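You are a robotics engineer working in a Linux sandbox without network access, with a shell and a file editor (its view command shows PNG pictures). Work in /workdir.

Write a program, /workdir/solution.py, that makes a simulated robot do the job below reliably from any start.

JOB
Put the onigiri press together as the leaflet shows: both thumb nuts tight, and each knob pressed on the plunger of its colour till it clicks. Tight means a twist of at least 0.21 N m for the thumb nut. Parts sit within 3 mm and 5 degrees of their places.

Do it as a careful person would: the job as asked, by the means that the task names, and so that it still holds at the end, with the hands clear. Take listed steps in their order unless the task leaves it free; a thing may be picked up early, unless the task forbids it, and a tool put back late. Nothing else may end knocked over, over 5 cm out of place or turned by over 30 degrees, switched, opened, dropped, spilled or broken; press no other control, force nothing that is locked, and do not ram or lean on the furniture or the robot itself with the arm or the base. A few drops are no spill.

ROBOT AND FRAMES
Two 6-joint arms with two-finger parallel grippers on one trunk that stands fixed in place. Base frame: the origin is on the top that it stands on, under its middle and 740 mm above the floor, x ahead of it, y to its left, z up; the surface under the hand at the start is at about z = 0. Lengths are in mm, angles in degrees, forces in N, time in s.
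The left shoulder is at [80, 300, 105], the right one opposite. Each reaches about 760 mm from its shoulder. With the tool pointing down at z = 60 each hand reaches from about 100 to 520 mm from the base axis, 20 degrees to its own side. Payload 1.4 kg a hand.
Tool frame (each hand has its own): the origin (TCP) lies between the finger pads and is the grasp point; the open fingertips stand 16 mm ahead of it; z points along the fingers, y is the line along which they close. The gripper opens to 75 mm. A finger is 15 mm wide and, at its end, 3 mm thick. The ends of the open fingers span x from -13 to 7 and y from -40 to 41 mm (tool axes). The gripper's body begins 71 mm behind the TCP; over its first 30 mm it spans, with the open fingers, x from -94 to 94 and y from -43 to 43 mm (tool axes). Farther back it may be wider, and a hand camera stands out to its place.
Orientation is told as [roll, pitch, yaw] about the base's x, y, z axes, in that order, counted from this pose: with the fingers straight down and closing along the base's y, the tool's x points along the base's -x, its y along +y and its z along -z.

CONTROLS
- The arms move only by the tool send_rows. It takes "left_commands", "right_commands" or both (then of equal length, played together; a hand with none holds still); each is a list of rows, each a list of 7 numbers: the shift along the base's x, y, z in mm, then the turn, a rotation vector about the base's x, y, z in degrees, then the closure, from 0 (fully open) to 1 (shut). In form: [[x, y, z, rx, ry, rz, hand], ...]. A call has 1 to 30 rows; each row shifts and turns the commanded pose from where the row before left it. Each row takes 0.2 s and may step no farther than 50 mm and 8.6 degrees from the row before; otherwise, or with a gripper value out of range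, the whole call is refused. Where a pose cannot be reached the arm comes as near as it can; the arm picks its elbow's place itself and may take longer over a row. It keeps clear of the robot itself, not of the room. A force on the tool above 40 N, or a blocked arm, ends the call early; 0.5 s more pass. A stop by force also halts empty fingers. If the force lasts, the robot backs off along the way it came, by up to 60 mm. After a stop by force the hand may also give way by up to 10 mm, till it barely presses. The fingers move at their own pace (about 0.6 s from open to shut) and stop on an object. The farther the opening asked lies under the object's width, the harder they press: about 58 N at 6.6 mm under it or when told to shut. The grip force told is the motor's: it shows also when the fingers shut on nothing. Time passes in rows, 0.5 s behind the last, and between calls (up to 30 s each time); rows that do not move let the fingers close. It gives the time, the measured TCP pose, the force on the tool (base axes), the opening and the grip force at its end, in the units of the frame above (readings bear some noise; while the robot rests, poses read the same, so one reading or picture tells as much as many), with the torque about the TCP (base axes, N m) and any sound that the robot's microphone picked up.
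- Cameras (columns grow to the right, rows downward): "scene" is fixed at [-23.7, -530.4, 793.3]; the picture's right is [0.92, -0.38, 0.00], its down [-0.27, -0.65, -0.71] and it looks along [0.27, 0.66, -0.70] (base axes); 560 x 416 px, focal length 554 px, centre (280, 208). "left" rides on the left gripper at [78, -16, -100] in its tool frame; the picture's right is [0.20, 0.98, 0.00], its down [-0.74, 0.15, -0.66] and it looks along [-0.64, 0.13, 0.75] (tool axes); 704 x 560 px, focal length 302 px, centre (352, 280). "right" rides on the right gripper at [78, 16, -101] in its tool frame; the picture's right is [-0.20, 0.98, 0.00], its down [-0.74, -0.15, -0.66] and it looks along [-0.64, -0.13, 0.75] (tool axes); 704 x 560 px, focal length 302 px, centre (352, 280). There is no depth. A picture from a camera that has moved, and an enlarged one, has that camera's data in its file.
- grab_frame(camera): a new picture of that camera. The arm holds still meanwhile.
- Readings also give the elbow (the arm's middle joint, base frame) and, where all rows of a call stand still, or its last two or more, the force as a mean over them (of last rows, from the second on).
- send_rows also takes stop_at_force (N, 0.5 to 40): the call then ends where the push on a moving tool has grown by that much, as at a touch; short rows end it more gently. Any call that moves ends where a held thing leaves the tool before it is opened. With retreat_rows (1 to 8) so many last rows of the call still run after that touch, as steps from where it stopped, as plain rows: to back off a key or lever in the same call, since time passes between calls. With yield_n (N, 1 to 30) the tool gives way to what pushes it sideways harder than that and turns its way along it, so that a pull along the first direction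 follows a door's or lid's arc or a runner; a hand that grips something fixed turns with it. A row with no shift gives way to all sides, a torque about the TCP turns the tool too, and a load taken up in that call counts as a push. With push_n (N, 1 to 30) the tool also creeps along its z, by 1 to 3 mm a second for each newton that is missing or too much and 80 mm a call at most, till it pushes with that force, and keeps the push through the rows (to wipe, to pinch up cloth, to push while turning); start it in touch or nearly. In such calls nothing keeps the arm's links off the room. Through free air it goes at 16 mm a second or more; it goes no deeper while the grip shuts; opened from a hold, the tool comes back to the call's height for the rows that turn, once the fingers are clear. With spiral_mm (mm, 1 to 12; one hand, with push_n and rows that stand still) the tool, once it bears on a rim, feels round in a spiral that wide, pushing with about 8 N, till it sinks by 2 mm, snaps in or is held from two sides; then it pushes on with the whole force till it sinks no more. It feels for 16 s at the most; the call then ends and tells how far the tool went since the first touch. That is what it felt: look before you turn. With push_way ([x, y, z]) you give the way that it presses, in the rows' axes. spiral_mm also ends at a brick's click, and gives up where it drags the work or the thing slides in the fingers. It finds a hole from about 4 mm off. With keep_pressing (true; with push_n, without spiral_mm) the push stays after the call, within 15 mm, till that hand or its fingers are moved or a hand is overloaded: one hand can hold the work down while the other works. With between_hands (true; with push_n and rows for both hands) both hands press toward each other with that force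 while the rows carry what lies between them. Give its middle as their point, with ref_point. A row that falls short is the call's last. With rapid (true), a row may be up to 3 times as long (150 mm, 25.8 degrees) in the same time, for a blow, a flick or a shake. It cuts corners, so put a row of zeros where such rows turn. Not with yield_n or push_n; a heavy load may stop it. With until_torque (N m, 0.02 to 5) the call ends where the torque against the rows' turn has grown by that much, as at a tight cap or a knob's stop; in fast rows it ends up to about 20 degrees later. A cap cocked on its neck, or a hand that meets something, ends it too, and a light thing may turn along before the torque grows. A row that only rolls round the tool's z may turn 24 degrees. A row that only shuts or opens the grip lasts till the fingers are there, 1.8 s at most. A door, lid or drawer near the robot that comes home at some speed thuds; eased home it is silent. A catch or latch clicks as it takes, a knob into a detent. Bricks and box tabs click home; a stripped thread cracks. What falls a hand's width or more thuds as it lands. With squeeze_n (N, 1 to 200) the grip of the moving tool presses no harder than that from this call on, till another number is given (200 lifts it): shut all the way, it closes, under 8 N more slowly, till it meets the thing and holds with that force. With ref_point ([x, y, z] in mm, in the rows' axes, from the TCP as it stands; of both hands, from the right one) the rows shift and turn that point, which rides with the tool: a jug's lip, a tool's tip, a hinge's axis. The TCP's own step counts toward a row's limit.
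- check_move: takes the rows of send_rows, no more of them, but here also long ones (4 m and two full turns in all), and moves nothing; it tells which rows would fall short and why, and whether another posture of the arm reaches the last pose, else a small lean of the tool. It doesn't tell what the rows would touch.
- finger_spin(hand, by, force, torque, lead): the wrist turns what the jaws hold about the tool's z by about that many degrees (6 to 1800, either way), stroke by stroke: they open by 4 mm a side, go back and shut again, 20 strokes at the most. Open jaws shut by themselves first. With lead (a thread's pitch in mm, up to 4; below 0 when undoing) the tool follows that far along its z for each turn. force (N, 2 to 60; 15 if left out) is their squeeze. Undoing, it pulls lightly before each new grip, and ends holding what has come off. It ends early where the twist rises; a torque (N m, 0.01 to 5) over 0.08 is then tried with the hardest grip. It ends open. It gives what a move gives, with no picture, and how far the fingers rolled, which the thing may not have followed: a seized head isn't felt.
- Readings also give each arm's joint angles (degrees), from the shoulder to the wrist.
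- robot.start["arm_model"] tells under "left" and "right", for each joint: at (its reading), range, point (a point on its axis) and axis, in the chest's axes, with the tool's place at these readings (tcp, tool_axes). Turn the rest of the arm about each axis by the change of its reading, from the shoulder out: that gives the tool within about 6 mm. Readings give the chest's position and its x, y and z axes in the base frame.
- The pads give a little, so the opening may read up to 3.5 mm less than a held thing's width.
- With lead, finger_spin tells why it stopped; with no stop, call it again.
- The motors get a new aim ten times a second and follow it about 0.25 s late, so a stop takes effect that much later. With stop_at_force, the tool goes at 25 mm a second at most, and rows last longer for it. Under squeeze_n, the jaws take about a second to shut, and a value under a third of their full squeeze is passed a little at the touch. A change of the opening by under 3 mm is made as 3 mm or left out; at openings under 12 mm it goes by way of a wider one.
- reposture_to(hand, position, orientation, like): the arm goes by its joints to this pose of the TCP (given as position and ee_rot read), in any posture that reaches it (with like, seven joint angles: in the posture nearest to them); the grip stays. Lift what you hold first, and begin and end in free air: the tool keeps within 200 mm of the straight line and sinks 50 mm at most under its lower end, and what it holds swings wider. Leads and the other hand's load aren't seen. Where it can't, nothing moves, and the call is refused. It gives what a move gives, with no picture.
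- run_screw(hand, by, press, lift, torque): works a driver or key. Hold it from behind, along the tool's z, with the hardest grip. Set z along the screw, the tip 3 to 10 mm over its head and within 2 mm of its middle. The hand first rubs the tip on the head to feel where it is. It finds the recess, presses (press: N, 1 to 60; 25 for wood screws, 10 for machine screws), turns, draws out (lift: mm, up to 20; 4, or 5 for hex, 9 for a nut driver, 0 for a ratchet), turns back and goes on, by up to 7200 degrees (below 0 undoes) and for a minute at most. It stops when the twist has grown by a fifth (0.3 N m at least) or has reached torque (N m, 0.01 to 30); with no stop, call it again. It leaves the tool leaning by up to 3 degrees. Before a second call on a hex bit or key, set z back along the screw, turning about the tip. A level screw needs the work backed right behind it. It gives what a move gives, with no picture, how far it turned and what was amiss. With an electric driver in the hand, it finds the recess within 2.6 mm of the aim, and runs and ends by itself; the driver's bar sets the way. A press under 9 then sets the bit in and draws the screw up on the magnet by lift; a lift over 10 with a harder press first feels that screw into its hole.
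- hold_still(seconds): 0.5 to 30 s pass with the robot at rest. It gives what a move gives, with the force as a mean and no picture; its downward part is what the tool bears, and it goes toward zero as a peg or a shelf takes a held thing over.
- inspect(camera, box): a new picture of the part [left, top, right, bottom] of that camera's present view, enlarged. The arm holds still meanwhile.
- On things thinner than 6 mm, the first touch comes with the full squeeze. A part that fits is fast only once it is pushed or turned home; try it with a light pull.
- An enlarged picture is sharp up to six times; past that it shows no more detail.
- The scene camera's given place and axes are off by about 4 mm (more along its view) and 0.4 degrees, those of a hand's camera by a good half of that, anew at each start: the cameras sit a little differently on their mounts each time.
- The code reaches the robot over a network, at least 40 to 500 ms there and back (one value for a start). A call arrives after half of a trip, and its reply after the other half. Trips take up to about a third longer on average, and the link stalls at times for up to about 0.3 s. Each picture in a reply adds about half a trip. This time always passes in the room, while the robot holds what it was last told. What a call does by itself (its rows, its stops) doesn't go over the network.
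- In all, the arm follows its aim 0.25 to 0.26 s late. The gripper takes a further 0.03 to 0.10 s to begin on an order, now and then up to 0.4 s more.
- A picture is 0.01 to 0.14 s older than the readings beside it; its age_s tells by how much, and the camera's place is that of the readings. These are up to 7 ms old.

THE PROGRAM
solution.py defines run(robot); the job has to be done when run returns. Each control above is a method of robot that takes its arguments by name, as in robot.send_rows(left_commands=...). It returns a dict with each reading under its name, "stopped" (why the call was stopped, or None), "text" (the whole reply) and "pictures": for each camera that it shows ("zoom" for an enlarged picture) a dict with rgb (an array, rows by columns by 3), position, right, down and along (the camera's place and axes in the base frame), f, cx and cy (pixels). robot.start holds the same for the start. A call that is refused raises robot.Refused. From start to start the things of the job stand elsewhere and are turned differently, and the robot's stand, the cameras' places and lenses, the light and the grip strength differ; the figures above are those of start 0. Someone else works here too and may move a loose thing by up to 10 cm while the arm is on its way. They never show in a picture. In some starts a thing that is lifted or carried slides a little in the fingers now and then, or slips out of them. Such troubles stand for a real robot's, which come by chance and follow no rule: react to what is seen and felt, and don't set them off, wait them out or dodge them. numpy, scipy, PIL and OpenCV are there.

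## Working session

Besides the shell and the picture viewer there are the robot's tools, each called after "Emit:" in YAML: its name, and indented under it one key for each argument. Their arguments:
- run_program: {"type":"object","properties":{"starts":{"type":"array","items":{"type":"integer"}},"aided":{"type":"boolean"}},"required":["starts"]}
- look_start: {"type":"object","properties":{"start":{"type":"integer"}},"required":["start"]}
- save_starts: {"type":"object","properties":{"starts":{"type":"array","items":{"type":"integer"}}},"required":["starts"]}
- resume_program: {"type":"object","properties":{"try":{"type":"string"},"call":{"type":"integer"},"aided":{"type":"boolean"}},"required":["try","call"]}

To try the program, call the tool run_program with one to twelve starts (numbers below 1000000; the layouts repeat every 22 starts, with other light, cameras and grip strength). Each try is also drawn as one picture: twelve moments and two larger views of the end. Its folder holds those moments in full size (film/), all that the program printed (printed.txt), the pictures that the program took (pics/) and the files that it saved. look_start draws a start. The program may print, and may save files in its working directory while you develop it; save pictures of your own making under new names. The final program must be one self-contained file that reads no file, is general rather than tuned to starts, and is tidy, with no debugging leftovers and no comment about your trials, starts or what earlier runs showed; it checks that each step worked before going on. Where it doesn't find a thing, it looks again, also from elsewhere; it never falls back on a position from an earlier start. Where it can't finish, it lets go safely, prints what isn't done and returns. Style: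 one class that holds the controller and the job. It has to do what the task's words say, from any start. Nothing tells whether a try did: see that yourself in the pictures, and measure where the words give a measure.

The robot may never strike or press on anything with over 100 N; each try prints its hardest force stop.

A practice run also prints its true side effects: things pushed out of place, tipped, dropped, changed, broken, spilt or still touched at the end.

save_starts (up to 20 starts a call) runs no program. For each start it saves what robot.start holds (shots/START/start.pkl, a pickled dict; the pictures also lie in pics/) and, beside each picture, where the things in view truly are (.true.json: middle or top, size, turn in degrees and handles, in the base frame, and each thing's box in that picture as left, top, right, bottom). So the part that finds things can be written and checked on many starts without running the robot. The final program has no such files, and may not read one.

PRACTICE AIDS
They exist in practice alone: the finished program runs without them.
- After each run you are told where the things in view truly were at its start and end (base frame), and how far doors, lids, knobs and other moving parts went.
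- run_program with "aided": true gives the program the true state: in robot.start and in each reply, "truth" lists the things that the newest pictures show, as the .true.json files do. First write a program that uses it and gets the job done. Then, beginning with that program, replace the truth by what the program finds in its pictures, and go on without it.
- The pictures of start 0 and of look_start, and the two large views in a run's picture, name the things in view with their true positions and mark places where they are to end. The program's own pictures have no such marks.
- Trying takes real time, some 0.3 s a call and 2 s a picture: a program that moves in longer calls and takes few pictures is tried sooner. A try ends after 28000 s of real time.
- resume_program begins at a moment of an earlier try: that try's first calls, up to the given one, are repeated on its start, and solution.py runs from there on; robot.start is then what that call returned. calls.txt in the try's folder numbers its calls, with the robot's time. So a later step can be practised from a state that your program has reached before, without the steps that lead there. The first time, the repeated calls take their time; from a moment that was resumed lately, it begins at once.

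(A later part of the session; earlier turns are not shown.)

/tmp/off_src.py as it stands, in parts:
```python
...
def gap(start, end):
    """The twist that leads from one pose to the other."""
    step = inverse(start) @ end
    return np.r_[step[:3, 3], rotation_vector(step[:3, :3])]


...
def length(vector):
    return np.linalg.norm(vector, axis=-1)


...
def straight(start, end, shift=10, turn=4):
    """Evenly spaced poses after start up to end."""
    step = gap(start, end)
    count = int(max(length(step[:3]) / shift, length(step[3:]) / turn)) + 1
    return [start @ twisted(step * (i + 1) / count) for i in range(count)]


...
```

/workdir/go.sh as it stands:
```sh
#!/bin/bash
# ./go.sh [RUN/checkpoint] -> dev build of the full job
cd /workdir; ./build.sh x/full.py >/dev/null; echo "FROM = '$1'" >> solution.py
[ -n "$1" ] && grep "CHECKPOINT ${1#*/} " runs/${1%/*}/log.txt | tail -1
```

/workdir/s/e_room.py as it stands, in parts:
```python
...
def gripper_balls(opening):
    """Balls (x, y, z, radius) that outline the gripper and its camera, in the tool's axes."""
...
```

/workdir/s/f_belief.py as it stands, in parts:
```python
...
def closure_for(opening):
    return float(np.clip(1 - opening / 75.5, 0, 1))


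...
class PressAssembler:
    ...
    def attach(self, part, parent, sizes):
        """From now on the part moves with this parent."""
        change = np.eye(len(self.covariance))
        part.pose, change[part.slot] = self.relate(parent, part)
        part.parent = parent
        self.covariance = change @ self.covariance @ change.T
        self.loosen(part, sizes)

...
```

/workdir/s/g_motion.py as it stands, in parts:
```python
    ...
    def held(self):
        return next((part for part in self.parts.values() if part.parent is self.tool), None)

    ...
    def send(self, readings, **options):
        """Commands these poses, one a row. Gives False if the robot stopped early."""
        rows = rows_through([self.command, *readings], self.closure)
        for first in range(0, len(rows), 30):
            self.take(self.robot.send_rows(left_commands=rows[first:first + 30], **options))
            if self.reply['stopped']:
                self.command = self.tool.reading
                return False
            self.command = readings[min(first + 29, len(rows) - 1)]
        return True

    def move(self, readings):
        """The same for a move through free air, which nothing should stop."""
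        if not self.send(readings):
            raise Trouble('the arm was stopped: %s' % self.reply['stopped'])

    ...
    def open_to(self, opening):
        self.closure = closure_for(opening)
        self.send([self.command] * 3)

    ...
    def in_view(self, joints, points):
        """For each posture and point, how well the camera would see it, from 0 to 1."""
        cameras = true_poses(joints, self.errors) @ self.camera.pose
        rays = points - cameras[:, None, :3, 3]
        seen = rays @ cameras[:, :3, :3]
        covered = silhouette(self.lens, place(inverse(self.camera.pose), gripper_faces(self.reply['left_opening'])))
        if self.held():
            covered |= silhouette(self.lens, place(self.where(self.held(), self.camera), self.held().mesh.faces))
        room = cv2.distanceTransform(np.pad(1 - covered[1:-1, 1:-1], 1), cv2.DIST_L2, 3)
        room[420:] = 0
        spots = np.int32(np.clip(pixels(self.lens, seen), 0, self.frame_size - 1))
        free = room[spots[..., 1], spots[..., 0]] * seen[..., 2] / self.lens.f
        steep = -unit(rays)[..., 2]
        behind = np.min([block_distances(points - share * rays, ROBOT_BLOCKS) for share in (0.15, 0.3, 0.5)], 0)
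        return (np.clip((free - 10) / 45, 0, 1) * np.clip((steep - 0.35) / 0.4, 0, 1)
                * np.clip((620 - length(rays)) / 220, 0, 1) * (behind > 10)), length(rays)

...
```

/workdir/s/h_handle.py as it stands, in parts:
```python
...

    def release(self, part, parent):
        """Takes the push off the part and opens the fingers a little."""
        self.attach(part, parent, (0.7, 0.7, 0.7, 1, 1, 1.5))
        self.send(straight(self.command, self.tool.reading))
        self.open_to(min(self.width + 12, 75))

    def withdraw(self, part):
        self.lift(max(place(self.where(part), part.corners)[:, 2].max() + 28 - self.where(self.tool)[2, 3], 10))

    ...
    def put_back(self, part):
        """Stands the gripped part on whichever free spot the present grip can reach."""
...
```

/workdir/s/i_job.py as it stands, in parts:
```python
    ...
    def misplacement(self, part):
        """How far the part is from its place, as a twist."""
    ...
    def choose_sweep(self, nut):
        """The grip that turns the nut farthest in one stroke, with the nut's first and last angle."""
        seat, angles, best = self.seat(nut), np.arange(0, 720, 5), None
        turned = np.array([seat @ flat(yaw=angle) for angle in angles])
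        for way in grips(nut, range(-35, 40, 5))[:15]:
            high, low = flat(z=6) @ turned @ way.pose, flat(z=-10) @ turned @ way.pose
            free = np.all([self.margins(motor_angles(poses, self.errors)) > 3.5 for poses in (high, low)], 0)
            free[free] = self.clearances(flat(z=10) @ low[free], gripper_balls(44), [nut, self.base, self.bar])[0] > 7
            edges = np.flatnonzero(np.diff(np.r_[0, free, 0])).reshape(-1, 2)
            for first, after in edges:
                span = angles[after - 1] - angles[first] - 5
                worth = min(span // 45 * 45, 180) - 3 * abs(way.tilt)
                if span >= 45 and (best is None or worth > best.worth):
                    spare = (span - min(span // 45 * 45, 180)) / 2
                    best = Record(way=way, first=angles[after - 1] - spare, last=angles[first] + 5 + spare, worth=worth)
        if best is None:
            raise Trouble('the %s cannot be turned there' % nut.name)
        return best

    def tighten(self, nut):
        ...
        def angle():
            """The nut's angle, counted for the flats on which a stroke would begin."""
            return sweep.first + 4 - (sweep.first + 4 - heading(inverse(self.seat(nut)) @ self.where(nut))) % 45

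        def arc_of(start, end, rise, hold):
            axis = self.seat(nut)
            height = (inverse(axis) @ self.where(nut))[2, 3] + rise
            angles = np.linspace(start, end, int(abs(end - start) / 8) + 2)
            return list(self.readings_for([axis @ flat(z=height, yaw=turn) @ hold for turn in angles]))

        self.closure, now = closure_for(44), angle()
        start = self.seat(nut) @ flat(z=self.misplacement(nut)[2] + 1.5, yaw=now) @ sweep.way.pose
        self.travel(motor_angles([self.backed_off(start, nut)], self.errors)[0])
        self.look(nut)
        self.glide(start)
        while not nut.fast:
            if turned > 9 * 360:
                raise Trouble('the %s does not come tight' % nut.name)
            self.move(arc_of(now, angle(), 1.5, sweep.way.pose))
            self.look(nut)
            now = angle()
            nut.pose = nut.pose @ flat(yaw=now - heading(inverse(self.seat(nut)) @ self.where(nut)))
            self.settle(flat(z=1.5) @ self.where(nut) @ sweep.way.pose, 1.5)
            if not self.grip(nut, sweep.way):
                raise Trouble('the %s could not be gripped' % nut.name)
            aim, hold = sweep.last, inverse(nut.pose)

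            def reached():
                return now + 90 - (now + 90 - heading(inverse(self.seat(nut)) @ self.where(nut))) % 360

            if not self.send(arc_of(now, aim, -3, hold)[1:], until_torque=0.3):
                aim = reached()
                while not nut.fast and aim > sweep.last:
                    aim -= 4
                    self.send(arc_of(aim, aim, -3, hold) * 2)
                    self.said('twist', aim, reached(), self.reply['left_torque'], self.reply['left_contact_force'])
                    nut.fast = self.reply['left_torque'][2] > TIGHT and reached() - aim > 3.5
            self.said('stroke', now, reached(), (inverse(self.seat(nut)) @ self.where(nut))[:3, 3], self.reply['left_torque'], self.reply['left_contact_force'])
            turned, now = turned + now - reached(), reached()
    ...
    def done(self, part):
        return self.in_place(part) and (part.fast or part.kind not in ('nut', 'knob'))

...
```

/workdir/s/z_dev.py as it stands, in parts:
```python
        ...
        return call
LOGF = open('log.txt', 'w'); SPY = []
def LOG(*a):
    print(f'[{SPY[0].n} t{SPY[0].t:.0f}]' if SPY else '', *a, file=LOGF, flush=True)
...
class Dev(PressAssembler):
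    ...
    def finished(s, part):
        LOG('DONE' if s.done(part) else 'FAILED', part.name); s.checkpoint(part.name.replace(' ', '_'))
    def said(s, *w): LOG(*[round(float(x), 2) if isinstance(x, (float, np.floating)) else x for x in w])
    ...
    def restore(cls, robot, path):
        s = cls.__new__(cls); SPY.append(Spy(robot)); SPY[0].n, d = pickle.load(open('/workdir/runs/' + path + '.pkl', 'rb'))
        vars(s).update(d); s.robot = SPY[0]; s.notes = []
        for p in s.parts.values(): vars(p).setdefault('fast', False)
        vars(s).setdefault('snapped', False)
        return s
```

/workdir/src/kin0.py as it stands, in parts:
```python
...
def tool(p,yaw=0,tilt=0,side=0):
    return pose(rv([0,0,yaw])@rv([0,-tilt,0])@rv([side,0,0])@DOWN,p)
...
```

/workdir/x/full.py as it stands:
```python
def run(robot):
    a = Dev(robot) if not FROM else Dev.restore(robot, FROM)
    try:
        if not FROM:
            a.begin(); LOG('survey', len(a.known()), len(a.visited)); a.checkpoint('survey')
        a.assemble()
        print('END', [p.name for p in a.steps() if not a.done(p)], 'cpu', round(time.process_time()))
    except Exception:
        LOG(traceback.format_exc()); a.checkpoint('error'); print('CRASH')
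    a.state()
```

```bash
cd /workdir; python3 - <<'E'
p='/workdir/s/g_motion.py';t=open(p).read()
t=t.replace('''        """Commands these poses, one a row. Gives False if the robot stopped early."""
''','''        """Commands these poses, one a row or more. Gives False if the robot stopped early."""
        readings = [pose for start, end in zip([self.command, *readings], readings)
                    for pose in straight(start, end, 48, 8.5)]
''')
open(p,'w').write(t)
p='/workdir/s/i_job.py';t=open(p).read()
t=t.replace('''        if self.held():
            self.put_back(part)
''','''        if self.held() and part.kind == 'nut' and self.misplacement(part)[2] < 2 > length(self.misplacement(part)[:2]) / 2:
            self.release(part, self.base)
            self.withdraw(part)
        elif self.held():
            self.put_back(part)
''')
open(p,'w').write(t)
p='/workdir/s/z_dev.py';t=open(p).read()
t=t.replace("vars(s).setdefault('snapped', False)","vars(s).setdefault('snapped', False); vars(s).setdefault('work_area', np.float32([[100,0],[500,0],[500,400],[100,400]]))")
t=t.replace("LOG('DONE' if s.done(part) else 'FAILED', part.name)","LOG('DONE' if s.done(part) else 'FAILED', part.name, 'wall', round(time.time() - T0))").replace("LOGF = open","T0 = time.time(); LOGF = open")
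open(p,'w').write(t)
E
cat > lg.sh <<'E'
#!/bin/bash
# ./lg.sh [run] : brief log
cd /workdir; d=${1:+runs/$1}; d=${d:-$(ls -d runs/*/ | tail -1)}; echo $d; grep -v -e " look x" -e "] grip " -e CHECKP -e "]     " -e " t0] DONE" $d/log.txt | cut -c1-250
E
chmod +x lg.sh; ./go.sh 016_start5/bar
```

```text
[194 t280] CHECKPOINT bar call 194
```

Emit:
resume_program:
  try: "016_start5"
  call: 194

```text
start 5: the program ran to its end; ended at 902 s after 365 calls; force stops 0; side effects: none; picture: runs/024_start5/film.png
truly, at the start (base frame, mm): onigiri press base middle [364.0, 183.0, 57.0], turned -90.0 degrees; mould plate middle [465.0, 170.0, 9.0], turned -88.0 degrees; heart ring middle [187.0, 376.0, 18.0], turned 123.0 degrees; heart plunger middle [105.0, 135.0, 45.0], turned 74.0 degrees; triangle ring middle [101.0, 58.0, 18.0], turned 153.0 degrees; triangle plunger middle [253.0, 5.0, 45.0], turned -172.0 degrees; round ring middle [212.0, 185.0, 18.0], turned -95.0 degrees; round plunger middle [186.0, -77.0, 45.0], turned -74.0 degrees; guide bar middle [534.0, 145.0, 6.0], turned -89.0 degrees; pink knob middle [266.0, 109.0, 15.0], turned 69.0 degrees; yellow knob middle [375.0, 359.0, 15.0], turned -156.0 degrees; green knob middle [229.0, 274.0, 15.0], turned 94.0 degrees; thumb nut middle [509.0, 396.0, 9.0], turned -7.0 degrees; thumb nut middle [519.0, 315.0, 9.0], turned 105.0 degrees; green divider middle [320.0, -275.0, 25.0], turned -90.0 degrees; green divider middle [320.0, -235.0, 25.0], turned -90.0 degrees
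truly, at the end (base frame, mm): onigiri press base middle [364.0, 183.0, 57.0], turned -90.0 degrees; mould plate middle [364.0, 182.0, 29.0], turned -90.0 degrees; heart ring middle [363.0, 245.0, 49.0], turned -90.0 degrees; heart plunger middle [363.0, 245.0, 82.0], turned -88.0 degrees; triangle ring middle [362.0, 179.0, 49.0], turned 150.0 degrees; triangle plunger middle [368.0, 182.0, 82.0], turned -88.0 degrees; round ring middle [365.0, 119.0, 49.0], turned 11.0 degrees; round plunger middle [365.0, 120.0, 82.0], turned -28.0 degrees; guide bar middle [365.0, 183.0, 97.0], turned -90.0 degrees; pink knob middle [363.0, 245.0, 128.0], turned 131.0 degrees; yellow knob middle [364.0, 182.0, 128.0], turned 87.0 degrees; green knob middle [365.0, 120.0, 128.0], turned 54.0 degrees; thumb nut middle [365.0, 67.0, 111.0], turned -64.0 degrees; thumb nut middle [364.0, 299.0, 111.0], turned 110.0 degrees; pink band middle [240.0, -390.0, 50.0], turned -90.0 degrees; bento box middle [370.0, -425.0, 23.0], turned -90.0 degrees
END [] cpu 18
```

```bash
cd /workdir; ./lg.sh | awk '/stroke/{n++; if(n%5) next} 1' | head -120
```

```text
runs/024_start5/
[194 t0] plan first thumb nut 10 52.7 0.8
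[211 t300] line_up first thumb nut 7.2 [-0.5  -0.66  0.41 -0.03 -0.19 -0.03] hand [  -0.84   -0.13   19.2   -33.46 -166.94    2.97]
[215 t303] line_up first thumb nut 7.2 [-0.88 -0.05 -0.74  0.03 -0.08  0.02] hand [  -0.8    -0.14   19.15  -33.5  -166.92    3.  ]
[220 t307] line_up first thumb nut 7.2 [-0.23 -0.12  0.06 -0.11  0.17  0.1 ] hand [  -0.76   -0.15   19.1   -33.51 -166.91    3.01]
[221 t309] lowered [-0.04  0.14 -0.06  0.04  0.   -0.04] [0.6, 0.2, 2.8] None
[225 t313] confirm first thumb nut True [-0.3   0.07  0.09  0.23 -0.27  0.  ]
[225 t313] sweep 0 250.0 70.0
[259 t389] stroke 251.73 69.69 [-0.28  0.21 -3.05] [0.19, 0.17, 0.06] [2.6, -1.1, 3.3]
[295 t471] stroke 250.3 69.51 [ 0.63 -0.03 -5.88] [0.01, -0.5, 0.04] [-0.6, -0.5, 0.8]
[316 t517]    < send_rows stopped in row 6 (left hand): the torque grew by the amount asked; the commanded pose is now the measured one 
[317 t518] twist 212.91 215.81 [0.0, -0.01, 0.23] [-1.4, -0.8, 0.1]
[318 t520] twist 208.91 212.32 [-0.13, -0.32, 0.38] [-2.3, 0.8, -0.6]
[319 t521] twist 204.91 209.02 [0.05, 0.22, 0.34] [-1.2, -1.0, 0.1]
[320 t523] twist 200.91 205.72 [-0.04, 0.15, 0.49] [0.2, -0.3, 2.0]
[321 t524] twist 196.91 202.22 [0.06, 0.29, 0.5] [0.5, 0.4, 1.0]
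[322 t526] twist 192.91 198.72 [0.07, 0.23, 0.68] [0.6, -0.8, 1.4]
[326 t530] confirm first thumb nut True [-0.15  0.56  0.68 -0.18 -0.25 -0.  ]
[326 t530] DONE first thumb nut wall 329
[326 t530] plan second thumb nut 10 52.7 0.88
[344 t549] line_up second thumb nut 7.2 [ 0.94 -0.99  3.6  -0.3  -0.48  0.03] hand [   0.43   -0.15   20.57  -33.05 -166.8     2.8 ]
[350 t554] line_up second thumb nut 7.2 [-0.08  0.22 -0.93  0.09  0.07  0.02] hand [   0.45   -0.17   20.56  -33.04 -166.8     2.78]
[351 t556] lowered [-0.74 -0.43 -0.06 -0.1   0.06  0.25] [3.2, -4.0, 5.1] None
[355 t560] confirm second thumb nut True [-0.75 -0.13 -0.09  0.13 -0.21  0.  ]
[355 t560] sweep 5 212.5 32.5
[371 t591] stroke 214.12 33.79 [-0.15 -0.06 -1.05] [0.02, 0.0, 0.07] [-0.4, 0.6, 1.9]
[408 t673] stroke 213.43 33.49 [-0.56  0.49 -4.82] [0.02, 0.04, 0.04] [0.1, 1.1, 2.0]
[444 t754] stroke 213.08 33.19 [-0.58 -0.25 -7.18] [-0.32, -0.6, 0.04] [-2.1, -0.1, 0.6]
[451 t767]    < send_rows stopped in row 7 (left hand): the torque grew by the amount asked; the commanded pose is now the measured one 
[452 t769] twist 166.44 169.63 [0.64, 0.42, 0.21] [2.7, -2.0, 3.6]
[453 t770] twist 162.44 166.92 [0.57, 0.27, 0.35] [1.6, -2.1, 2.1]
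[454 t772] twist 158.44 163.5 [0.32, 0.22, 0.46] [1.1, -0.9, 0.4]
[455 t774] twist 154.44 159.9 [0.37, 0.21, 0.52] [0.3, -2.1, 3.7]
[459 t778] confirm second thumb nut True [-0.36  0.6   0.5  -0.21 -0.15 -0.  ]
[459 t778] DONE second thumb nut wall 659
[459 t778] plan pink knob 10 43.2 0.36
[477 t798] line_up pink knob 17.0 [ 0.4  -0.18  0.2  -0.04 -0.12  0.26] hand [   1.51    0.06   27.41 -104.1  -135.99    9.67]
[478 t801] lowered [ 0.23 -0.25 -0.97 -0.09  0.02  0.67] [1.8, 0.3, 5.4] None
[479 t802] press 3 [0.2, -0.5, 3.7] [0.06, 0.04, -0.01] [ 0.41  0.3   0.13  0.1  -0.1  -0.49] [-0.18 -0.16  0.23 -0.18 -0.14  0.31] [ 0.18  0.79  0.34  0.48  0.09 -0.3 ]
[480 t803] press 6 [1.6, -0.2, 7.8] [-0.03, 0.06, 0.01] [ 0.42 -0.29  0.51  0.07  0.1  -0.59] [-0.07  0.02  0.11 -0.05 -0.08  0.52] [ 0.16  1.31  0.95  0.71  0.06 -0.65]
[481 t804] press 9 [-0.5, 1.0, 7.6] [0.01, 0.06, 0.04] [ 0.66 -0.43  0.85  0.17  0.2  -0.59] [-0.09  0.07  0.13 -0.03 -0.18  0.49] [ 0.21  1.87  1.51  0.94  0.15 -0.88]
[482 t806] press 12 [2.0, -0.6, 11.8] [0.02, 0.04, 0.01] [ 0.77 -0.54  1.04  0.09  0.2  -0.49] [-0.01  0.05  0.21 -0.08 -0.08  0.47] [ 0.18  2.48  2.05  1.19  0.1  -1.09]
[483 t807] press 15 [0.2, -0.3, 14.2] [-0.02, 0.0, 0.03] [ 1.07 -0.88  1.47  0.04  0.4  -0.19] [ 0.12  0.17  0.18  0.02 -0.    0.3 ] [ 0.06  2.96  2.68  1.3   0.02 -1.14]
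[484 t809]    < send_rows None heard: snap
[484 t809] press 18 [0.8, 0.2, 16.8] [-0.02, 0.13, -0.02] [ 1.11 -0.43  2.77  0.04  0.49 -0.19] [ 0.04  0.29  0.34 -0.16 -0.01  0.23] [ 0.08  3.36  3.21  1.57 -0.01 -1.21]
[489 t815] confirm pink knob True [ 0.51 -0.63 -1.26  0.31  0.13 -0.  ]
[489 t815] DONE pink knob wall 707
[489 t815] plan yellow knob 10 55.2 0.59
[505 t837] line_up yellow knob 17.0 [-0.24  0.35 -1.25 -0.18 -0.13  0.03] hand [   0.19   -0.16   25.74  138.11 -105.46  -12.3 ]
[506 t840] lowered [-0.21  0.73 -0.12  0.05 -0.2   0.75] [1.6, -1.1, 5.0] None
[507 t841] press 3 [0.5, -0.1, 4.5] [0.01, 0.03, 0.01] [ 0.23  0.44  0.07 -0.14 -0.1  -0.68] [-0.09 -0.16  0.21 -0.17  0.14  0.6 ] [ 0.09  0.82  0.36  0.41 -0.14 -0.6 ]
[508 t842] press 6 [0.4, -1.1, 6.9] [0.01, 0.04, 0.01] [ 0.61  0.86  0.49 -0.05  0.1  -0.78] [-0.22 -0.07  0.22 -0.08  0.01  0.57] [ 0.26  1.48  0.82  0.63 -0.07 -0.87]
[509 t844] press 9 [-0.8, 0.3, 7.8] [0.0, -0.05, 0.0] [ 0.68 -0.27  0.74 -0.01  0.39 -0.48] [-0.03  0.24 -0.09  0.21 -0.05  0.47] [ 0.18  1.87  1.65  0.55 -0.01 -1.05]
[510 t845] press 12 [-0.7, -0.1, 10.5] [0.0, -0.05, 0.03] [ 1.05 -0.33  1.09 -0.01  0.29  0.01] [ 0.06  0.08  0.19 -0.01 -0.02  0.06] [ 0.11  2.56  2.09  0.8  -0.01 -0.87]
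[511 t846] press 15 [1.0, 0.3, 13.9] [0.0, -0.05, 0.02] [ 1.18 -0.15  1.58 -0.04  0.29 -0.18] [ 0.02  0.06  0.33 -0.12  0.01  0.22] [ 0.12  3.2   2.57  1.02 -0.03 -1.06]
[512 t848] press 18 [-1.2, 1.1, 16.8] [-0.03, -0.1, -0.01] [ 1.47 -0.5   2.01 -0.09  0.48  0.11] [0.13 0.21 0.26 0.01 0.05 0.04] [-0.    3.67  3.25  0.99 -0.07 -0.98]
[513 t849] press 21 [-2.4, 2.0, 18.2] [-0.02, -0.03, -0.04] [ 1.49  1.01  2.32 -0.12  0.38 -0.08] [-0.13  0.07  0.49 -0.19  0.05 -0.02] [ 0.19  4.36  3.72  1.17 -0.09 -0.93]
[514 t850]    < send_rows None heard: snap
[514 t850] press 24 [-0.1, -0.1, 21.6] [0.04, 0.0, 0.01] [ 1.49  0.64  3.52 -0.1   0.58  0.02] [-0.09  0.3   0.5  -0.22  0.01 -0.07] [ 0.21  4.74  4.35  1.25 -0.07 -0.87]
[519 t857] confirm yellow knob True [-0.11  1.05 -0.95 -0.29 -0.14 -0.  ]
[519 t857] DONE yellow knob wall 768
[519 t857] plan green knob 10 55.2 0.38
[540 t880] line_up green knob 17.0 [ 0.66 -1.18 -0.4  -0.1  -0.09 -0.31] hand [   0.48    0.02   27.1    22.82 -168.26   -2.15]
[542 t881] line_up green knob 17.0 [ 0.21 -0.77 -0.3  -0.14 -0.09 -0.08] hand [   0.4     0.04   27.23   22.93 -168.23   -2.16]
[547 t885] line_up green knob 17.0 [ 0.13  0.57  0.19  0.24 -0.04  0.  ] hand [   0.34    0.06   27.32   22.99 -168.21   -2.17]
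[548 t888] lowered [ 0.49  0.04 -0.3  -0.02 -0.62  0.85] [1.8, -2.2, 4.3] None
[549 t889] press 3 [1.1, -0.8, 3.4] [0.0, 0.04, 0.03] [ 0.7  -0.35  0.06 -0.16  0.09 -0.68] [ 0.05 -0.06  0.12  0.02  0.16  0.73] [-0.05  0.79  0.45  0.33 -0.18 -0.73]
[550 t890] press 6 [3.1, -1.2, 6.9] [0.06, 0.07, 0.03] [ 1.26 -0.5   0.35  0.04  0.1  -0.68] [-0.01 -0.19  0.38 -0.12 -0.05  0.67] [-0.01  1.68  0.73  0.79 -0.06 -1.03]
[551 t891] press 9 [0.2, 0.4, 8.5] [0.03, 0.05, 0.03] [ 1.12 -0.52  1.57 -0.02  0.39 -0.49] [0.03 0.16 0.18 0.02 0.   0.52] [-0.05  2.14  1.39  0.98 -0.1  -1.22]
[552 t893] press 12 [0.5, 0.3, 11.8] [-0.03, 0.01, -0.03] [ 1.34 -0.04  1.93  0.08  0.39 -0.49] [-0.09  0.11  0.34 -0.09 -0.12  0.4 ] [ 0.06  2.82  1.93  1.23  0.02 -1.36]
[553 t894] press 15 [2.0, -0.3, 15.4] [0.01, 0.03, -0.04] [ 1.81 -0.34  2.25  0.07  0.39 -0.1 ] [ 0.02  0.02  0.55 -0.21 -0.09  0.12] [-0.01  3.56  2.4   1.49  0.03 -1.27]
[554 t895]    < send_rows None heard: snap
[554 t895] press 18 [0.2, -0.2, 17.3] [-0.01, 0.03, -0.03] [ 2.29 -0.25  3.36  0.08  0.59 -0.  ] [ 0.01  0.13  0.68 -0.25 -0.12  0.01] [ 0.    4.15  2.9   1.68  0.09 -1.22]
[559 t902] confirm green knob True [ 0.07  0.62 -1.   -0.28  0.15  0.  ]
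[559 t902] DONE green knob wall 824
```

```bash
cd /workdir
sed -n '260,275p' runs/024_start5/calls.txt | tr '\n' ';'; python3 - <<'E'
import cv2
im=cv2.imread('/workdir/runs/024_start5/film.png');cv2.imwrite('/workdir/v/m.png',im[400:,:640])
E
ls runs/024_start5/film | head -20
```

```text
260 390.3 s send_rows;261 391.6 s send_rows;262 397.1 s send_rows;263 397.3 s inspect;264 398.4 s send_rows;265 399.9 s send_rows;266 405.4 s send_rows;267 406.2 s send_rows;268 407.7 s send_rows;269 413.2 s send_rows;270 413.4 s inspect;271 414.6 s send_rows;272 416.1 s send_rows;273 421.6 s send_rows;274 422.5 s send_rows;275 424.0 s send_rows;00_280s.png
01_313s.png
02_352s.png
03_397s.png
04_446s.png
05_497s.png
06_553s.png
07_616s.png
08_684s.png
09_762s.png
10_846s.png
11_902s.png
```

View /workdir/runs/024_start5/fit0559.jpg

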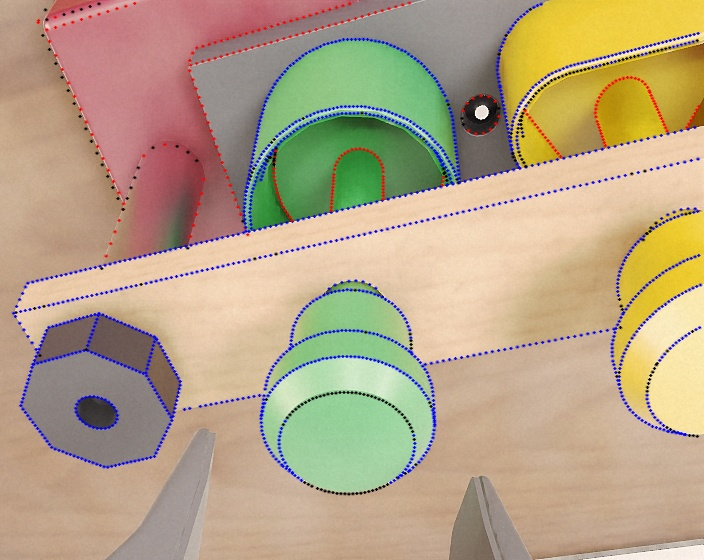

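```bash
cd /workdir; python3 - <<'E'
p='/workdir/s/g_motion.py';t=open(p).read()
t=t.replace("for pose in straight(start, end, 48, 8.5)]","for pose in straight(start, end, 48, 25 if options.get('rapid') else 8.5)]")
t=t.replace('''    def move(self, readings):''','''    def move(self, readings, **options):''').replace("        if not self.send(readings):\n            raise","        if not self.send(readings, **options):\n            raise")
t=t.replace("self.send([self.command] * 3)","self.send([self.command] * 2)")
open(p,'w').write(t)
p='/workdir/s/i_job.py';t=open(p).read()
t=t.replace("int(abs(end - start) / 8) + 2","int(abs(end - start) / 16) + 2")
t=t.replace("self.move(arc_of(now, angle(), 1.5, sweep.way.pose))","self.move(arc_of(now, angle(), 1.5, sweep.way.pose), rapid=True)")
t=t.replace("[1:], until_torque=0.3)","[1:], until_torque=0.3, rapid=True)")
t=t.replace("sweep.way.pose, 1.5)","sweep.way.pose, 2)")
t=t.replace("closure_for(44), angle()","closure_for(48), angle()").replace("gripper_balls(44)","gripper_balls(48)")
t=t.replace("""reached()
            self.release(nut, self.base)""","""reached()
            self.release(nut, self.base, 20)""")
open(p,'w').write(t)
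p='/workdir/s/h_handle.py';t=open(p).read()
a=t.index("    def release(");b=t.index("    def withdraw(")
t=t[:a]+'''    def release(self, part, parent, wider=12):
        """Takes the push off the part and opens the fingers a little."""
        self.attach(part, parent, (0.7, 0.7, 0.7, 1, 1, 1.5))
        push = gap(self.tool.reading, self.command)
        if length(push[:3]) > 4 or length(push[3:]) > 2:
            self.send(straight(self.command, self.tool.reading))
        self.open_to(min(self.width + wider, 75))

'''+t[b:]
open(p,'w').write(t)
E
./go.sh
```

```text
(no output)
```

Emit:
run_program:
  starts: [2,3,16,18]

```text
start 2: the program ran to its end; ended at 2 s after 1 calls; force stops 0; side effects: none; picture: runs/025_start2/film.png
truly, at the start (base frame, mm): onigiri press base middle [283.0, 172.0, 57.0], turned -90.0 degrees; mould plate middle [395.0, 146.0, 9.0], turned -84.0 degrees; heart ring middle [94.0, -11.0, 18.0], turned 75.0 degrees; heart plunger middle [323.0, -74.0, 45.0], turned -158.0 degrees; triangle ring middle [152.0, 191.0, 18.0], turned 71.0 degrees; triangle plunger middle [169.0, 66.0, 45.0], turned -72.0 degrees; round ring middle [223.0, -79.0, 18.0], turned -136.0 degrees; round plunger middle [373.0, -2.0, 45.0], turned -19.0 degrees; guide bar middle [473.0, 80.0, 6.0], turned -91.0 degrees; pink knob middle [378.0, 398.0, 15.0], turned 65.0 degrees; yellow knob middle [227.0, 375.0, 15.0], turned 119.0 degrees; green knob middle [194.0, 280.0, 15.0], turned 102.0 degrees; thumb nut middle [474.0, 397.0, 9.0], turned 18.0 degrees; thumb nut middle [413.0, 333.0, 9.0], turned -44.0 degrees; upper bento tier middle [405.0, -215.0, 26.0], turned -87.0 degrees; green divider middle [270.0, -275.0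, 25.0], turned -90.0 degrees
truly, at the end (base frame, mm): onigiri press base middle [283.0, 172.0, 57.0], turned -90.0 degrees; mould plate middle [395.0, 146.0, 9.0], turned -84.0 degrees; heart ring middle [94.0, -11.0, 18.0], turned 75.0 degrees; heart plunger middle [323.0, -74.0, 45.0], turned -158.0 degrees; triangle ring middle [152.0, 191.0, 18.0], turned 71.0 degrees; triangle plunger middle [169.0, 66.0, 45.0], turned -72.0 degrees; round ring middle [223.0, -79.0, 18.0], turned -136.0 degrees; round plunger middle [373.0, -2.0, 45.0], turned -19.0 degrees; guide bar middle [473.0, 80.0, 6.0], turned -91.0 degrees; pink knob middle [378.0, 398.0, 15.0], turned 65.0 degrees; yellow knob middle [227.0, 375.0, 15.0], turned 119.0 degrees; green knob middle [194.0, 280.0, 15.0], turned 102.0 degrees; thumb nut middle [474.0, 397.0, 9.0], turned 18.0 degrees; thumb nut middle [413.0, 333.0, 9.0], turned -44.0 degrees; pink band middle [190.0, -390.0, 50.0], turned -90.0 degrees; bento box middle [320.0, -425.0, 23.0], turned -90.0 degrees
CRASH

start 3: the program ran to its end; ended at 747 s after 534 calls; force stops 0; side effects: press round knob is still touched; picture: runs/025_start3/film.png
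truly, at the start (base frame, mm): onigiri press base middle [326.0, 270.0, 57.0], turned -91.0 degrees; mould plate middle [420.0, 260.0, 9.0], turned -89.0 degrees; heart ring middle [345.0, 483.0, 18.0], turned 91.0 degrees; heart plunger middle [185.0, 194.0, 45.0], turned -44.0 degrees; triangle ring middle [232.0, 308.0, 18.0], turned -101.0 degrees; triangle plunger middle [246.0, 1.0, 45.0], turned -25.0 degrees; round ring middle [151.0, 97.0, 18.0], turned -132.0 degrees; round plunger middle [455.0, 94.0, 45.0], turned -86.0 degrees; guide bar middle [527.0, 230.0, 6.0], turned -95.0 degrees; pink knob middle [212.0, 381.0, 15.0], turned 165.0 degrees; yellow knob middle [420.0, 447.0, 15.0], turned 8.0 degrees; green knob middle [145.0, 297.0, 15.0], turned 121.0 degrees; thumb nut middle [470.0, 396.0, 9.0], turned -95.0 degrees; folded blue t-shirt middle [205.0, 659.0, 30.0], turned -89.0 degrees; folded blue t-shirt middle [211.0, 665.0, 10.0], turned -91.0 degrees; bento box middle [370.0, -325.0, 23.0], turned -90.0 degrees
truly, at the end (base frame, mm): onigiri press base middle [326.0, 270.0, 57.0], turned -91.0 degrees; mould plate middle [326.0, 270.0, 29.0], turned -91.0 degrees; heart ring middle [327.0, 332.0, 49.0], turned -90.0 degrees; heart plunger middle [326.0, 332.0, 82.0], turned -90.0 degrees; triangle ring middle [323.0, 266.0, 49.0], turned 149.0 degrees; triangle plunger middle [323.0, 272.0, 82.0], turned 30.0 degrees; round ring middle [325.0, 207.0, 49.0], turned 6.0 degrees; round plunger middle [324.0, 207.0, 82.0], turned -72.0 degrees; guide bar middle [326.0, 269.0, 97.0], turned 89.0 degrees; pink knob middle [326.0, 332.0, 128.0], turned 134.0 degrees; yellow knob middle [325.0, 269.0, 128.0], turned 22.0 degrees; green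 knob middle [143.0, 297.0, 57.0], turned 124.0 degrees; thumb nut middle [324.0, 154.0, 111.0], turned -111.0 degrees; thumb nut middle [328.0, 386.0, 111.0], turned -115.0 degrees; pink band middle [240.0, -290.0, 50.0], turned -90.0 degrees; bento box middle [370.0, -325.0, 23.0], turned -90.0 degrees
CRASH

start 16: the program ran to its end; ended at 521 s after 382 calls; force stops 0; side effects: none; picture: runs/025_start16/film.png
truly, at the start (base frame, mm): onigiri press base middle [350.0, 170.0, 57.0], turned -90.0 degrees; mould plate middle [473.0, 30.0, 9.0], turned 88.0 degrees; heart ring middle [353.0, -65.0, 18.0], turned 103.0 degrees; heart plunger middle [225.0, 259.0, 45.0], turned -34.0 degrees; triangle ring middle [171.0, 172.0, 18.0], turned 160.0 degrees; triangle plunger middle [191.0, -160.0, 45.0], turned -149.0 degrees; round ring middle [179.0, -43.0, 18.0], turned 35.0 degrees; round plunger middle [222.0, 69.0, 45.0], turned -122.0 degrees; guide bar middle [540.0, 170.0, 6.0], turned -91.0 degrees; pink knob middle [456.0, 319.0, 15.0], turned 78.0 degrees; yellow knob middle [325.0, 366.0, 15.0], turned 55.0 degrees; green knob middle [252.0, 337.0, 15.0], turned -51.0 degrees; thumb nut middle [273.0, 130.0, 9.0], turned -93.0 degrees; thumb nut middle [140.0, 291.0, 9.0], turned -178.0 degrees; green divider middle [320.0, -275.0, 25.0], turned -90.0 degrees; green divider middle [320.0, -235.0, 25.0], turned -90.0 degrees
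truly, at the end (base frame, mm): onigiri press base middle [350.0, 170.0, 57.0], turned -90.0 degrees; mould plate middle [350.0, 170.0, 29.0], turned -90.0 degrees; heart ring middle [350.0, 234.0, 49.0], turned -90.0 degrees; heart plunger middle [348.0, 234.0, 82.0], turned -90.0 degrees; triangle ring middle [348.0, 166.0, 49.0], turned 150.0 degrees; triangle plunger middle [354.0, 170.0, 82.0], turned -90.0 degrees; round ring middle [350.0, 107.0, 49.0], turned -171.0 degrees; round plunger middle [349.0, 108.0, 82.0], turned -93.0 degrees; guide bar middle [349.0, 169.0, 97.0], turned -90.0 degrees; pink knob middle [456.0, 319.0, 15.0], turned 78.0 degrees; yellow knob middle [325.0, 366.0, 15.0], turned 55.0 degrees; green knob middle [252.0, 337.0, 15.0], turned -51.0 degrees; thumb nut middle [350.0, 286.0, 111.0], turned 160.0 degrees; thumb nut middle [140.0, 291.0, 9.0], turned -178.0 degrees; pink band middle [240.0, -390.0, 50.0], turned -90.0 degrees; bento box middle [370.0, -425.0, 23.0], turned -90.0 degrees
END ['second thumb nut', 'pink knob', 'yellow knob', 'green knob'] cpu 59

start 18: the program ran to its end; ended at 268 s after 215 calls; force stops 0; side effects: none; picture: runs/025_start18/film.png
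truly, at the start (base frame, mm): onigiri press base middle [317.0, 346.0, 57.0], turned -86.0 degrees; mould plate middle [457.0, 300.0, 9.0], turned 92.0 degrees; heart ring middle [169.0, 326.0, 18.0], turned -129.0 degrees; heart plunger middle [124.0, 121.0, 45.0], turned -87.0 degrees; triangle ring middle [316.0, 556.0, 18.0], turned 56.0 degrees; triangle plunger middle [217.0, 218.0, 45.0], turned -105.0 degrees; round ring middle [275.0, 119.0, 18.0], turned -81.0 degrees; round plunger middle [418.0, 146.0, 45.0], turned 142.0 degrees; guide bar middle [540.0, 370.0, 6.0], turned -91.0 degrees; pink knob middle [460.0, 499.0, 15.0], turned 90.0 degrees; yellow knob middle [171.0, 456.0, 15.0], turned 29.0 degrees; green knob middle [245.0, 598.0, 15.0], turned 167.0 degrees; thumb nut middle [201.0, 531.0, 9.0], turned -135.0 degrees; thumb nut middle [438.0, 584.0, 9.0], turned -136.0 degrees; bento box middle [370.0, -225.0, 23.0], turned -90.0 degrees; bento lid middle [500.0, -225.0, 20.0], turned -92.0 degrees
truly, at the end (base frame, mm): onigiri press base middle [317.0, 346.0, 57.0], turned -86.0 degrees; mould plate middle [316.0, 347.0, 29.0], turned -86.0 degrees; heart ring middle [312.0, 410.0, 49.0], turned -86.0 degrees; heart plunger middle [313.0, 411.0, 82.0], turned -86.0 degrees; triangle ring middle [320.0, 347.0, 49.0], turned -86.0 degrees; triangle plunger middle [320.0, 347.0, 82.0], turned -86.0 degrees; round ring middle [321.0, 284.0, 49.0], turned 44.0 degrees; round plunger middle [321.0, 284.0, 82.0], turned 161.0 degrees; guide bar middle [540.0, 370.0, 6.0], turned -91.0 degrees; pink knob middle [460.0, 499.0, 15.0], turned 90.0 degrees; yellow knob middle [171.0, 456.0, 15.0], turned 29.0 degrees; green knob middle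 [245.0, 598.0, 15.0], turned 167.0 degrees; thumb nut middle [201.0, 531.0, 9.0], turned -135.0 degrees; thumb nut middle [438.0, 584.0, 9.0], turned -136.0 degrees; pink band middle [240.0, -190.0, 50.0], turned -90.0 degrees; bento box middle [370.0, -225.0, 23.0], turned -90.0 degrees
END ['guide bar', 'first thumb nut', 'second thumb nut', 'pink knob', 'yellow knob', 'green knob'] cpu 37
```

```bash
cd /workdir; cat > sm.sh <<'E'
#!/bin/bash
# ./sm.sh N : summary of the last N runs
cd /workdir; for d in $(ls -d runs/*/ | tail -$1); do echo "== $d $(grep -c DONE $d/log.txt) done, $(grep -E 'DONE|FAILED' $d/log.txt | tail -1)"; grep -E -e "MISHAP|FAILED|Error|survey [0-9]|   < " $d/log.txt | grep -v -e "heard: snap$" -e "torque grew" | cut -c1-${2:-220} | head -${3:-14}; done
E
chmod +x sm.sh; ./sm.sh 4
```

```text
== runs/025_start16/ 9 done, [382 t521] FAILED second thumb nut wall 566
[39 t86] survey 14 18
[370 t498] MISHAP RuntimeError('there is no way to grip the second thumb nut') | move_aside:1436 < fit:1517 < step:1671 < assemble:1679
[372 t502] MISHAP RuntimeError('there is no way to grip the second thumb nut') | move_aside:1436 < fit:1517 < step:1671 < assemble:1679
[374 t506] MISHAP RuntimeError('there is no way to grip the second thumb nut') | move_aside:1436 < fit:1517 < step:1671 < assemble:1679
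[376 t510] MISHAP RuntimeError('there is no way to grip the second thumb nut') | move_aside:1436 < fit:1517 < step:1671 < assemble:1679
[378 t513] MISHAP RuntimeError('there is no way to grip the second thumb nut') | move_aside:1436 < fit:1517 < step:1671 < assemble:1679
[380 t517] MISHAP RuntimeError('there is no way to grip the second thumb nut') | move_aside:1436 < fit:1517 < step:1671 < assemble:1679
[382 t521] FAILED second thumb nut wall 566
== runs/025_start18/ 7 done, [215 t268] FAILED guide bar wall 254
[15 t25] survey 14 6
[152 t181]    < send_rows stopped in row 6 (left hand): the force on the tool changed by as much as was asked; the commanded pose now lies on the row's line, as far along as the tool got 
[204 t242] MISHAP RuntimeError('there is no way to grip the guide bar') | move_aside:1436 < fit:1517 < step:1671 < assemble:1679
[206 t247] MISHAP RuntimeError('there is no way to grip the guide bar') | move_aside:1436 < fit:1517 < step:1671 < assemble:1679
[208 t252] MISHAP RuntimeError('there is no way to grip the guide bar') | move_aside:1436 < fit:1517 < step:1671 < assemble:1679
[210 t256] MISHAP RuntimeError('there is no way to grip the guide bar') | move_aside:1436 < fit:1517 < step:1671 < assemble:1679
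[212 t260] MISHAP RuntimeError('there is no way to grip the guide bar') | move_aside:1436 < fit:1517 < step:1671 < assemble:1679
[214 t265] MISHAP RuntimeError('there is no way to grip the guide bar') | move_aside:1436 < fit:1517 < step:1671 < assemble:1679
[215 t268] FAILED guide bar wall 254
== runs/025_start2/ 0 done, 
RuntimeError: a pose is out of reach
== runs/025_start3/ 12 done, [521 t731] DONE yellow knob wall 931
[50 t115] survey 14 20
[532 t744] MISHAP RuntimeError('no free way for the arm') | travel:1092 < carry:1370 < fit:1522 < step:1671 < assemble:1679
[533 t747]    < send_rows None left hand out of reach, approached as far as the arm can: row 4 (row 4: the arm would meet the robot's body; short by 5.0 mm and 0.0 degrees)
RuntimeError: no free way for the arm
RuntimeError: no free way for the arm
```

```bash
cd /workdir; sed -n '1,40p' runs/025_start3/log.txt | grep " look" | cut -c1-170 | awk 'NR>4' | head -22; echo; tail -42 runs/025_start3/log.txt | grep -v -e "]     " -e "^ "| cut -c1-200 | tail -12; echo; grep -A8 "DONE first thumb" runs/025_start16/log.txt | cut -c1-200;  grep -A7 "DONE round plunger" runs/025_start18/log.txt | cut -c1-200; grep -B3 -A5 "152 t181" runs/025_start18/log.txt | cut -c1-200
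```

```text
[9 t12]   look x2.2 0.6s 
[11 t18]   look x1.0 3.5s bas? q0.53 v0.7; guibar? q0.65 v0.7 c0.5; hearin? q0.85 v1.0; yelkno? q0.79 v1.0; rouplu? q0.63 v0.7; grekno? q0.52 v1.0; secthunut? q0.77 v0.7
[13 t24]   look x1.0 0.8s hearin q0.87 v1.0; yelkno q0.77 v1.0; pinkno? q0.52 v1.0 c0.5; secthunut? q0.89 v1.0
[14 t24]   look x3.3 0.5s hearin q0.76 v1.0; yelkno q0.65 v1.0; firthunut q0.72 v0.8
[16 t28]   look x1.0 0.8s hearin q0.77 v1.0; yelkno q0.72 v1.0; firthunut q0.83 v1.0; pinkno? q0.79 v1.0
[17 t28]   look x3.3 0.4s hearin q0.70 v1.0; yelkno q0.74 v1.0
[19 t32]   look x1.0 3.5s hearin q0.80 v1.0; pinkno q0.72 v0.5; yelkno q0.91 v1.0; firthunut q0.86 v0.6; bas? q0.76 v1.0; moupla? q0.89 v0.9; guibar? q0.93 v0.8 c0.6; tri
[21 t39]   look x1.0 0.5s bas q0.68 v0.7; moupla q0.88 v0.8; hearin q0.63 v0.3; pinkno q0.72 v1.0; yelkno! q0.91 v0.3; firthunut q0.86 v1.0; tririn? q0.82 v1.0; grekno? q
[23 t44]   look x1.0 1.0s tririn q0.89 v0.4; rouplu q0.86 v0.4; triplu? q0.87 v1.0
[24 t44]   look x3.3 0.3s 
[26 t49]   look x1.0 0.9s rouplu q0.88 v1.0; guibar? q0.82 v0.6 c0.6
[27 t49]   look x3.3 0.3s 
[29 t54]   look x1.0 1.0s bas q0.79 v0.7; tririn q0.87 v1.0; triplu q0.78 v1.0; yelkno q0.85 v0.6; rouplu q0.80 v0.6; grekno q0.77 v0.7; firthunut q0.88 v0.9; heaplu? q0.
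[31 t62]   look x1.0 0.6s bas q0.78 v0.9; moupla q0.82 v1.0; hearin q0.89 v0.5; pinkno q0.79 v1.0; tririn q0.79 v1.0; triplu q0.95 v0.7; yelkno q0.87 v1.0; rouplu q0.76 v
[33 t67]   look x1.0 0.2s bas q0.77 v0.5; moupla q0.77 v0.6; guibar q0.94 v1.0; hearin q0.68 v0.4; heaplu! q0.80 v0.3; pinkno q0.75 v1.0; tririn q0.72 v0.5; yelkno q0.77 
[36 t77]   look x1.0 0.2s bas q0.82 v0.7; moupla q0.80 v0.7; guibar q0.95 v1.0; heaplu q0.86 v1.0; tririn q0.74 v0.5; triplu q0.85 v0.9; rourin q0.80 v1.0; rouplu q0.80 v
[38 t81]   look x1.0 0.2s bas q0.77 v0.4; triplu q0.92 v1.0; rourin q0.62 v1.0
[40 t87]   look x1.0 0.1s 
[42 t92]   look x1.0 0.2s bas q0.66 v0.8; moupla q0.84 v0.8; guibar q0.95 v0.7; heaplu q0.77 v0.6; pinkno q0.78 v0.7; tririn q0.64 v1.0; rouplu q0.78 v1.0; grekno q0.82 v
[44 t97]   look x1.0 0.1s moupla q0.76 v0.4; hearin q0.86 v1.0; yelkno q0.88 v1.0
[46 t104]   look x1.0 0.1s triplu q0.85 v0.7; rourin q0.87 v1.0
[48 t108]   look x1.0 0.2s bas q0.82 v0.3; moupla q0.81 v0.4; guibar q0.90 v0.5; heaplu q0.80 v1.0; pinkno q0.74 v1.0; tririn q0.81 v1.0; triplu q0.89 v1.0; rourin q0.72 


During handling of the above exception, another exception occurred:

Traceback (most recent call last):
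RuntimeError: no free way for the arm

[534 t747] CHECKPOINT error call 534

[370 t498] DONE first thumb nut wall 541
[370 t498] CHECKPOINT first_thumb_nut call 370
[370 t498] MISHAP RuntimeError('there is no way to grip the second thumb nut') | move_aside:1436 < fit:1517 < step:1671 < assemble:1679
[372 t502] MISHAP RuntimeError('there is no way to grip the second thumb nut') | move_aside:1436 < fit:1517 < step:1671 < assemble:1679
[374 t506] MISHAP RuntimeError('there is no way to grip the second thumb nut') | move_aside:1436 < fit:1517 < step:1671 < assemble:1679
[376 t510] MISHAP RuntimeError('there is no way to grip the second thumb nut') | move_aside:1436 < fit:1517 < step:1671 < assemble:1679
[378 t513] MISHAP RuntimeError('there is no way to grip the second thumb nut') | move_aside:1436 < fit:1517 < step:1671 < assemble:1679
[380 t517] MISHAP RuntimeError('there is no way to grip the second thumb nut') | move_aside:1436 < fit:1517 < step:1671 < assemble:1679
[382 t521] FAILED second thumb nut wall 566
[204 t242] DONE round plunger wall 226
[204 t242] CHECKPOINT round_plunger call 204
[204 t242] MISHAP RuntimeError('there is no way to grip the guide bar') | move_aside:1436 < fit:1517 < step:1671 < assemble:1679
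[206 t247] MISHAP RuntimeError('there is no way to grip the guide bar') | move_aside:1436 < fit:1517 < step:1671 < assemble:1679
[208 t252] MISHAP RuntimeError('there is no way to grip the guide bar') | move_aside:1436 < fit:1517 < step:1671 < assemble:1679
[210 t256] MISHAP RuntimeError('there is no way to grip the guide bar') | move_aside:1436 < fit:1517 < step:1671 < assemble:1679
[212 t260] MISHAP RuntimeError('there is no way to grip the guide bar') | move_aside:1436 < fit:1517 < step:1671 < assemble:1679
[214 t265] MISHAP RuntimeError('there is no way to grip the guide bar') | move_aside:1436 < fit:1517 < step:1671 < assemble:1679
[148 t176]   look x1.0 0.2s bas q0.62 v0.7; moupla q0.85 v0.5; guibar q0.84 v0.4; hearin q0.84 v0.5; pinkno q0.82 v1.0; tririn q0.80 v0.9; triplu q0.76 v0.9 c0.5; rourin q0.83 v0.8; firthunut q0.83 v1
[151 t178]   look x2.2 0.2s bas q0.63 v0.3; moupla q0.83 v0.3; guibar q0.87 v0.3; hearin q0.76 v0.6; pinkno q0.83 v0.4; tririn q0.80 v0.9; rourin q0.63 v0.4; heaplu q0.81 v0.7
[151 t178] line_up heart plunger 32.6 [ 0.42 -0.64  0.03 -0.12 -0.16  0.19] hand [   1.13    0.05   59.79   67.52 -162.61   -2.47]
[152 t181]    < send_rows stopped in row 6 (left hand): the force on the tool changed by as much as was asked; the commanded pose now lies on the row's line, as far along as the tool got 
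[152 t181] lowered [ 0.96 -1.65 23.18  0.03  0.04  0.18] [-0.8, -0.9, -0.2] stopped in row 6 (left hand): the force on the tool changed by as much as was asked; the commanded pose now lies on the row'
[154 t186] lowered [-1.22  2.23  0.03 -0.17 -0.48 -0.24] [1.9, -0.1, 3.1] None
[157 t190]   look x3.3 0.2s bas~ q0.50 v0.3; moupla q0.79 v0.3; hearin q0.80 v0.7; heaplu q0.68 v0.6; tririn q0.79 v0.7
[157 t190] confirm heart plunger True [-0.8   1.6   0.12  0.13 -0.11 -0.13]
[157 t190] DONE heart plunger wall 179
[157 t190] CHECKPOINT heart_plunger call 157
```

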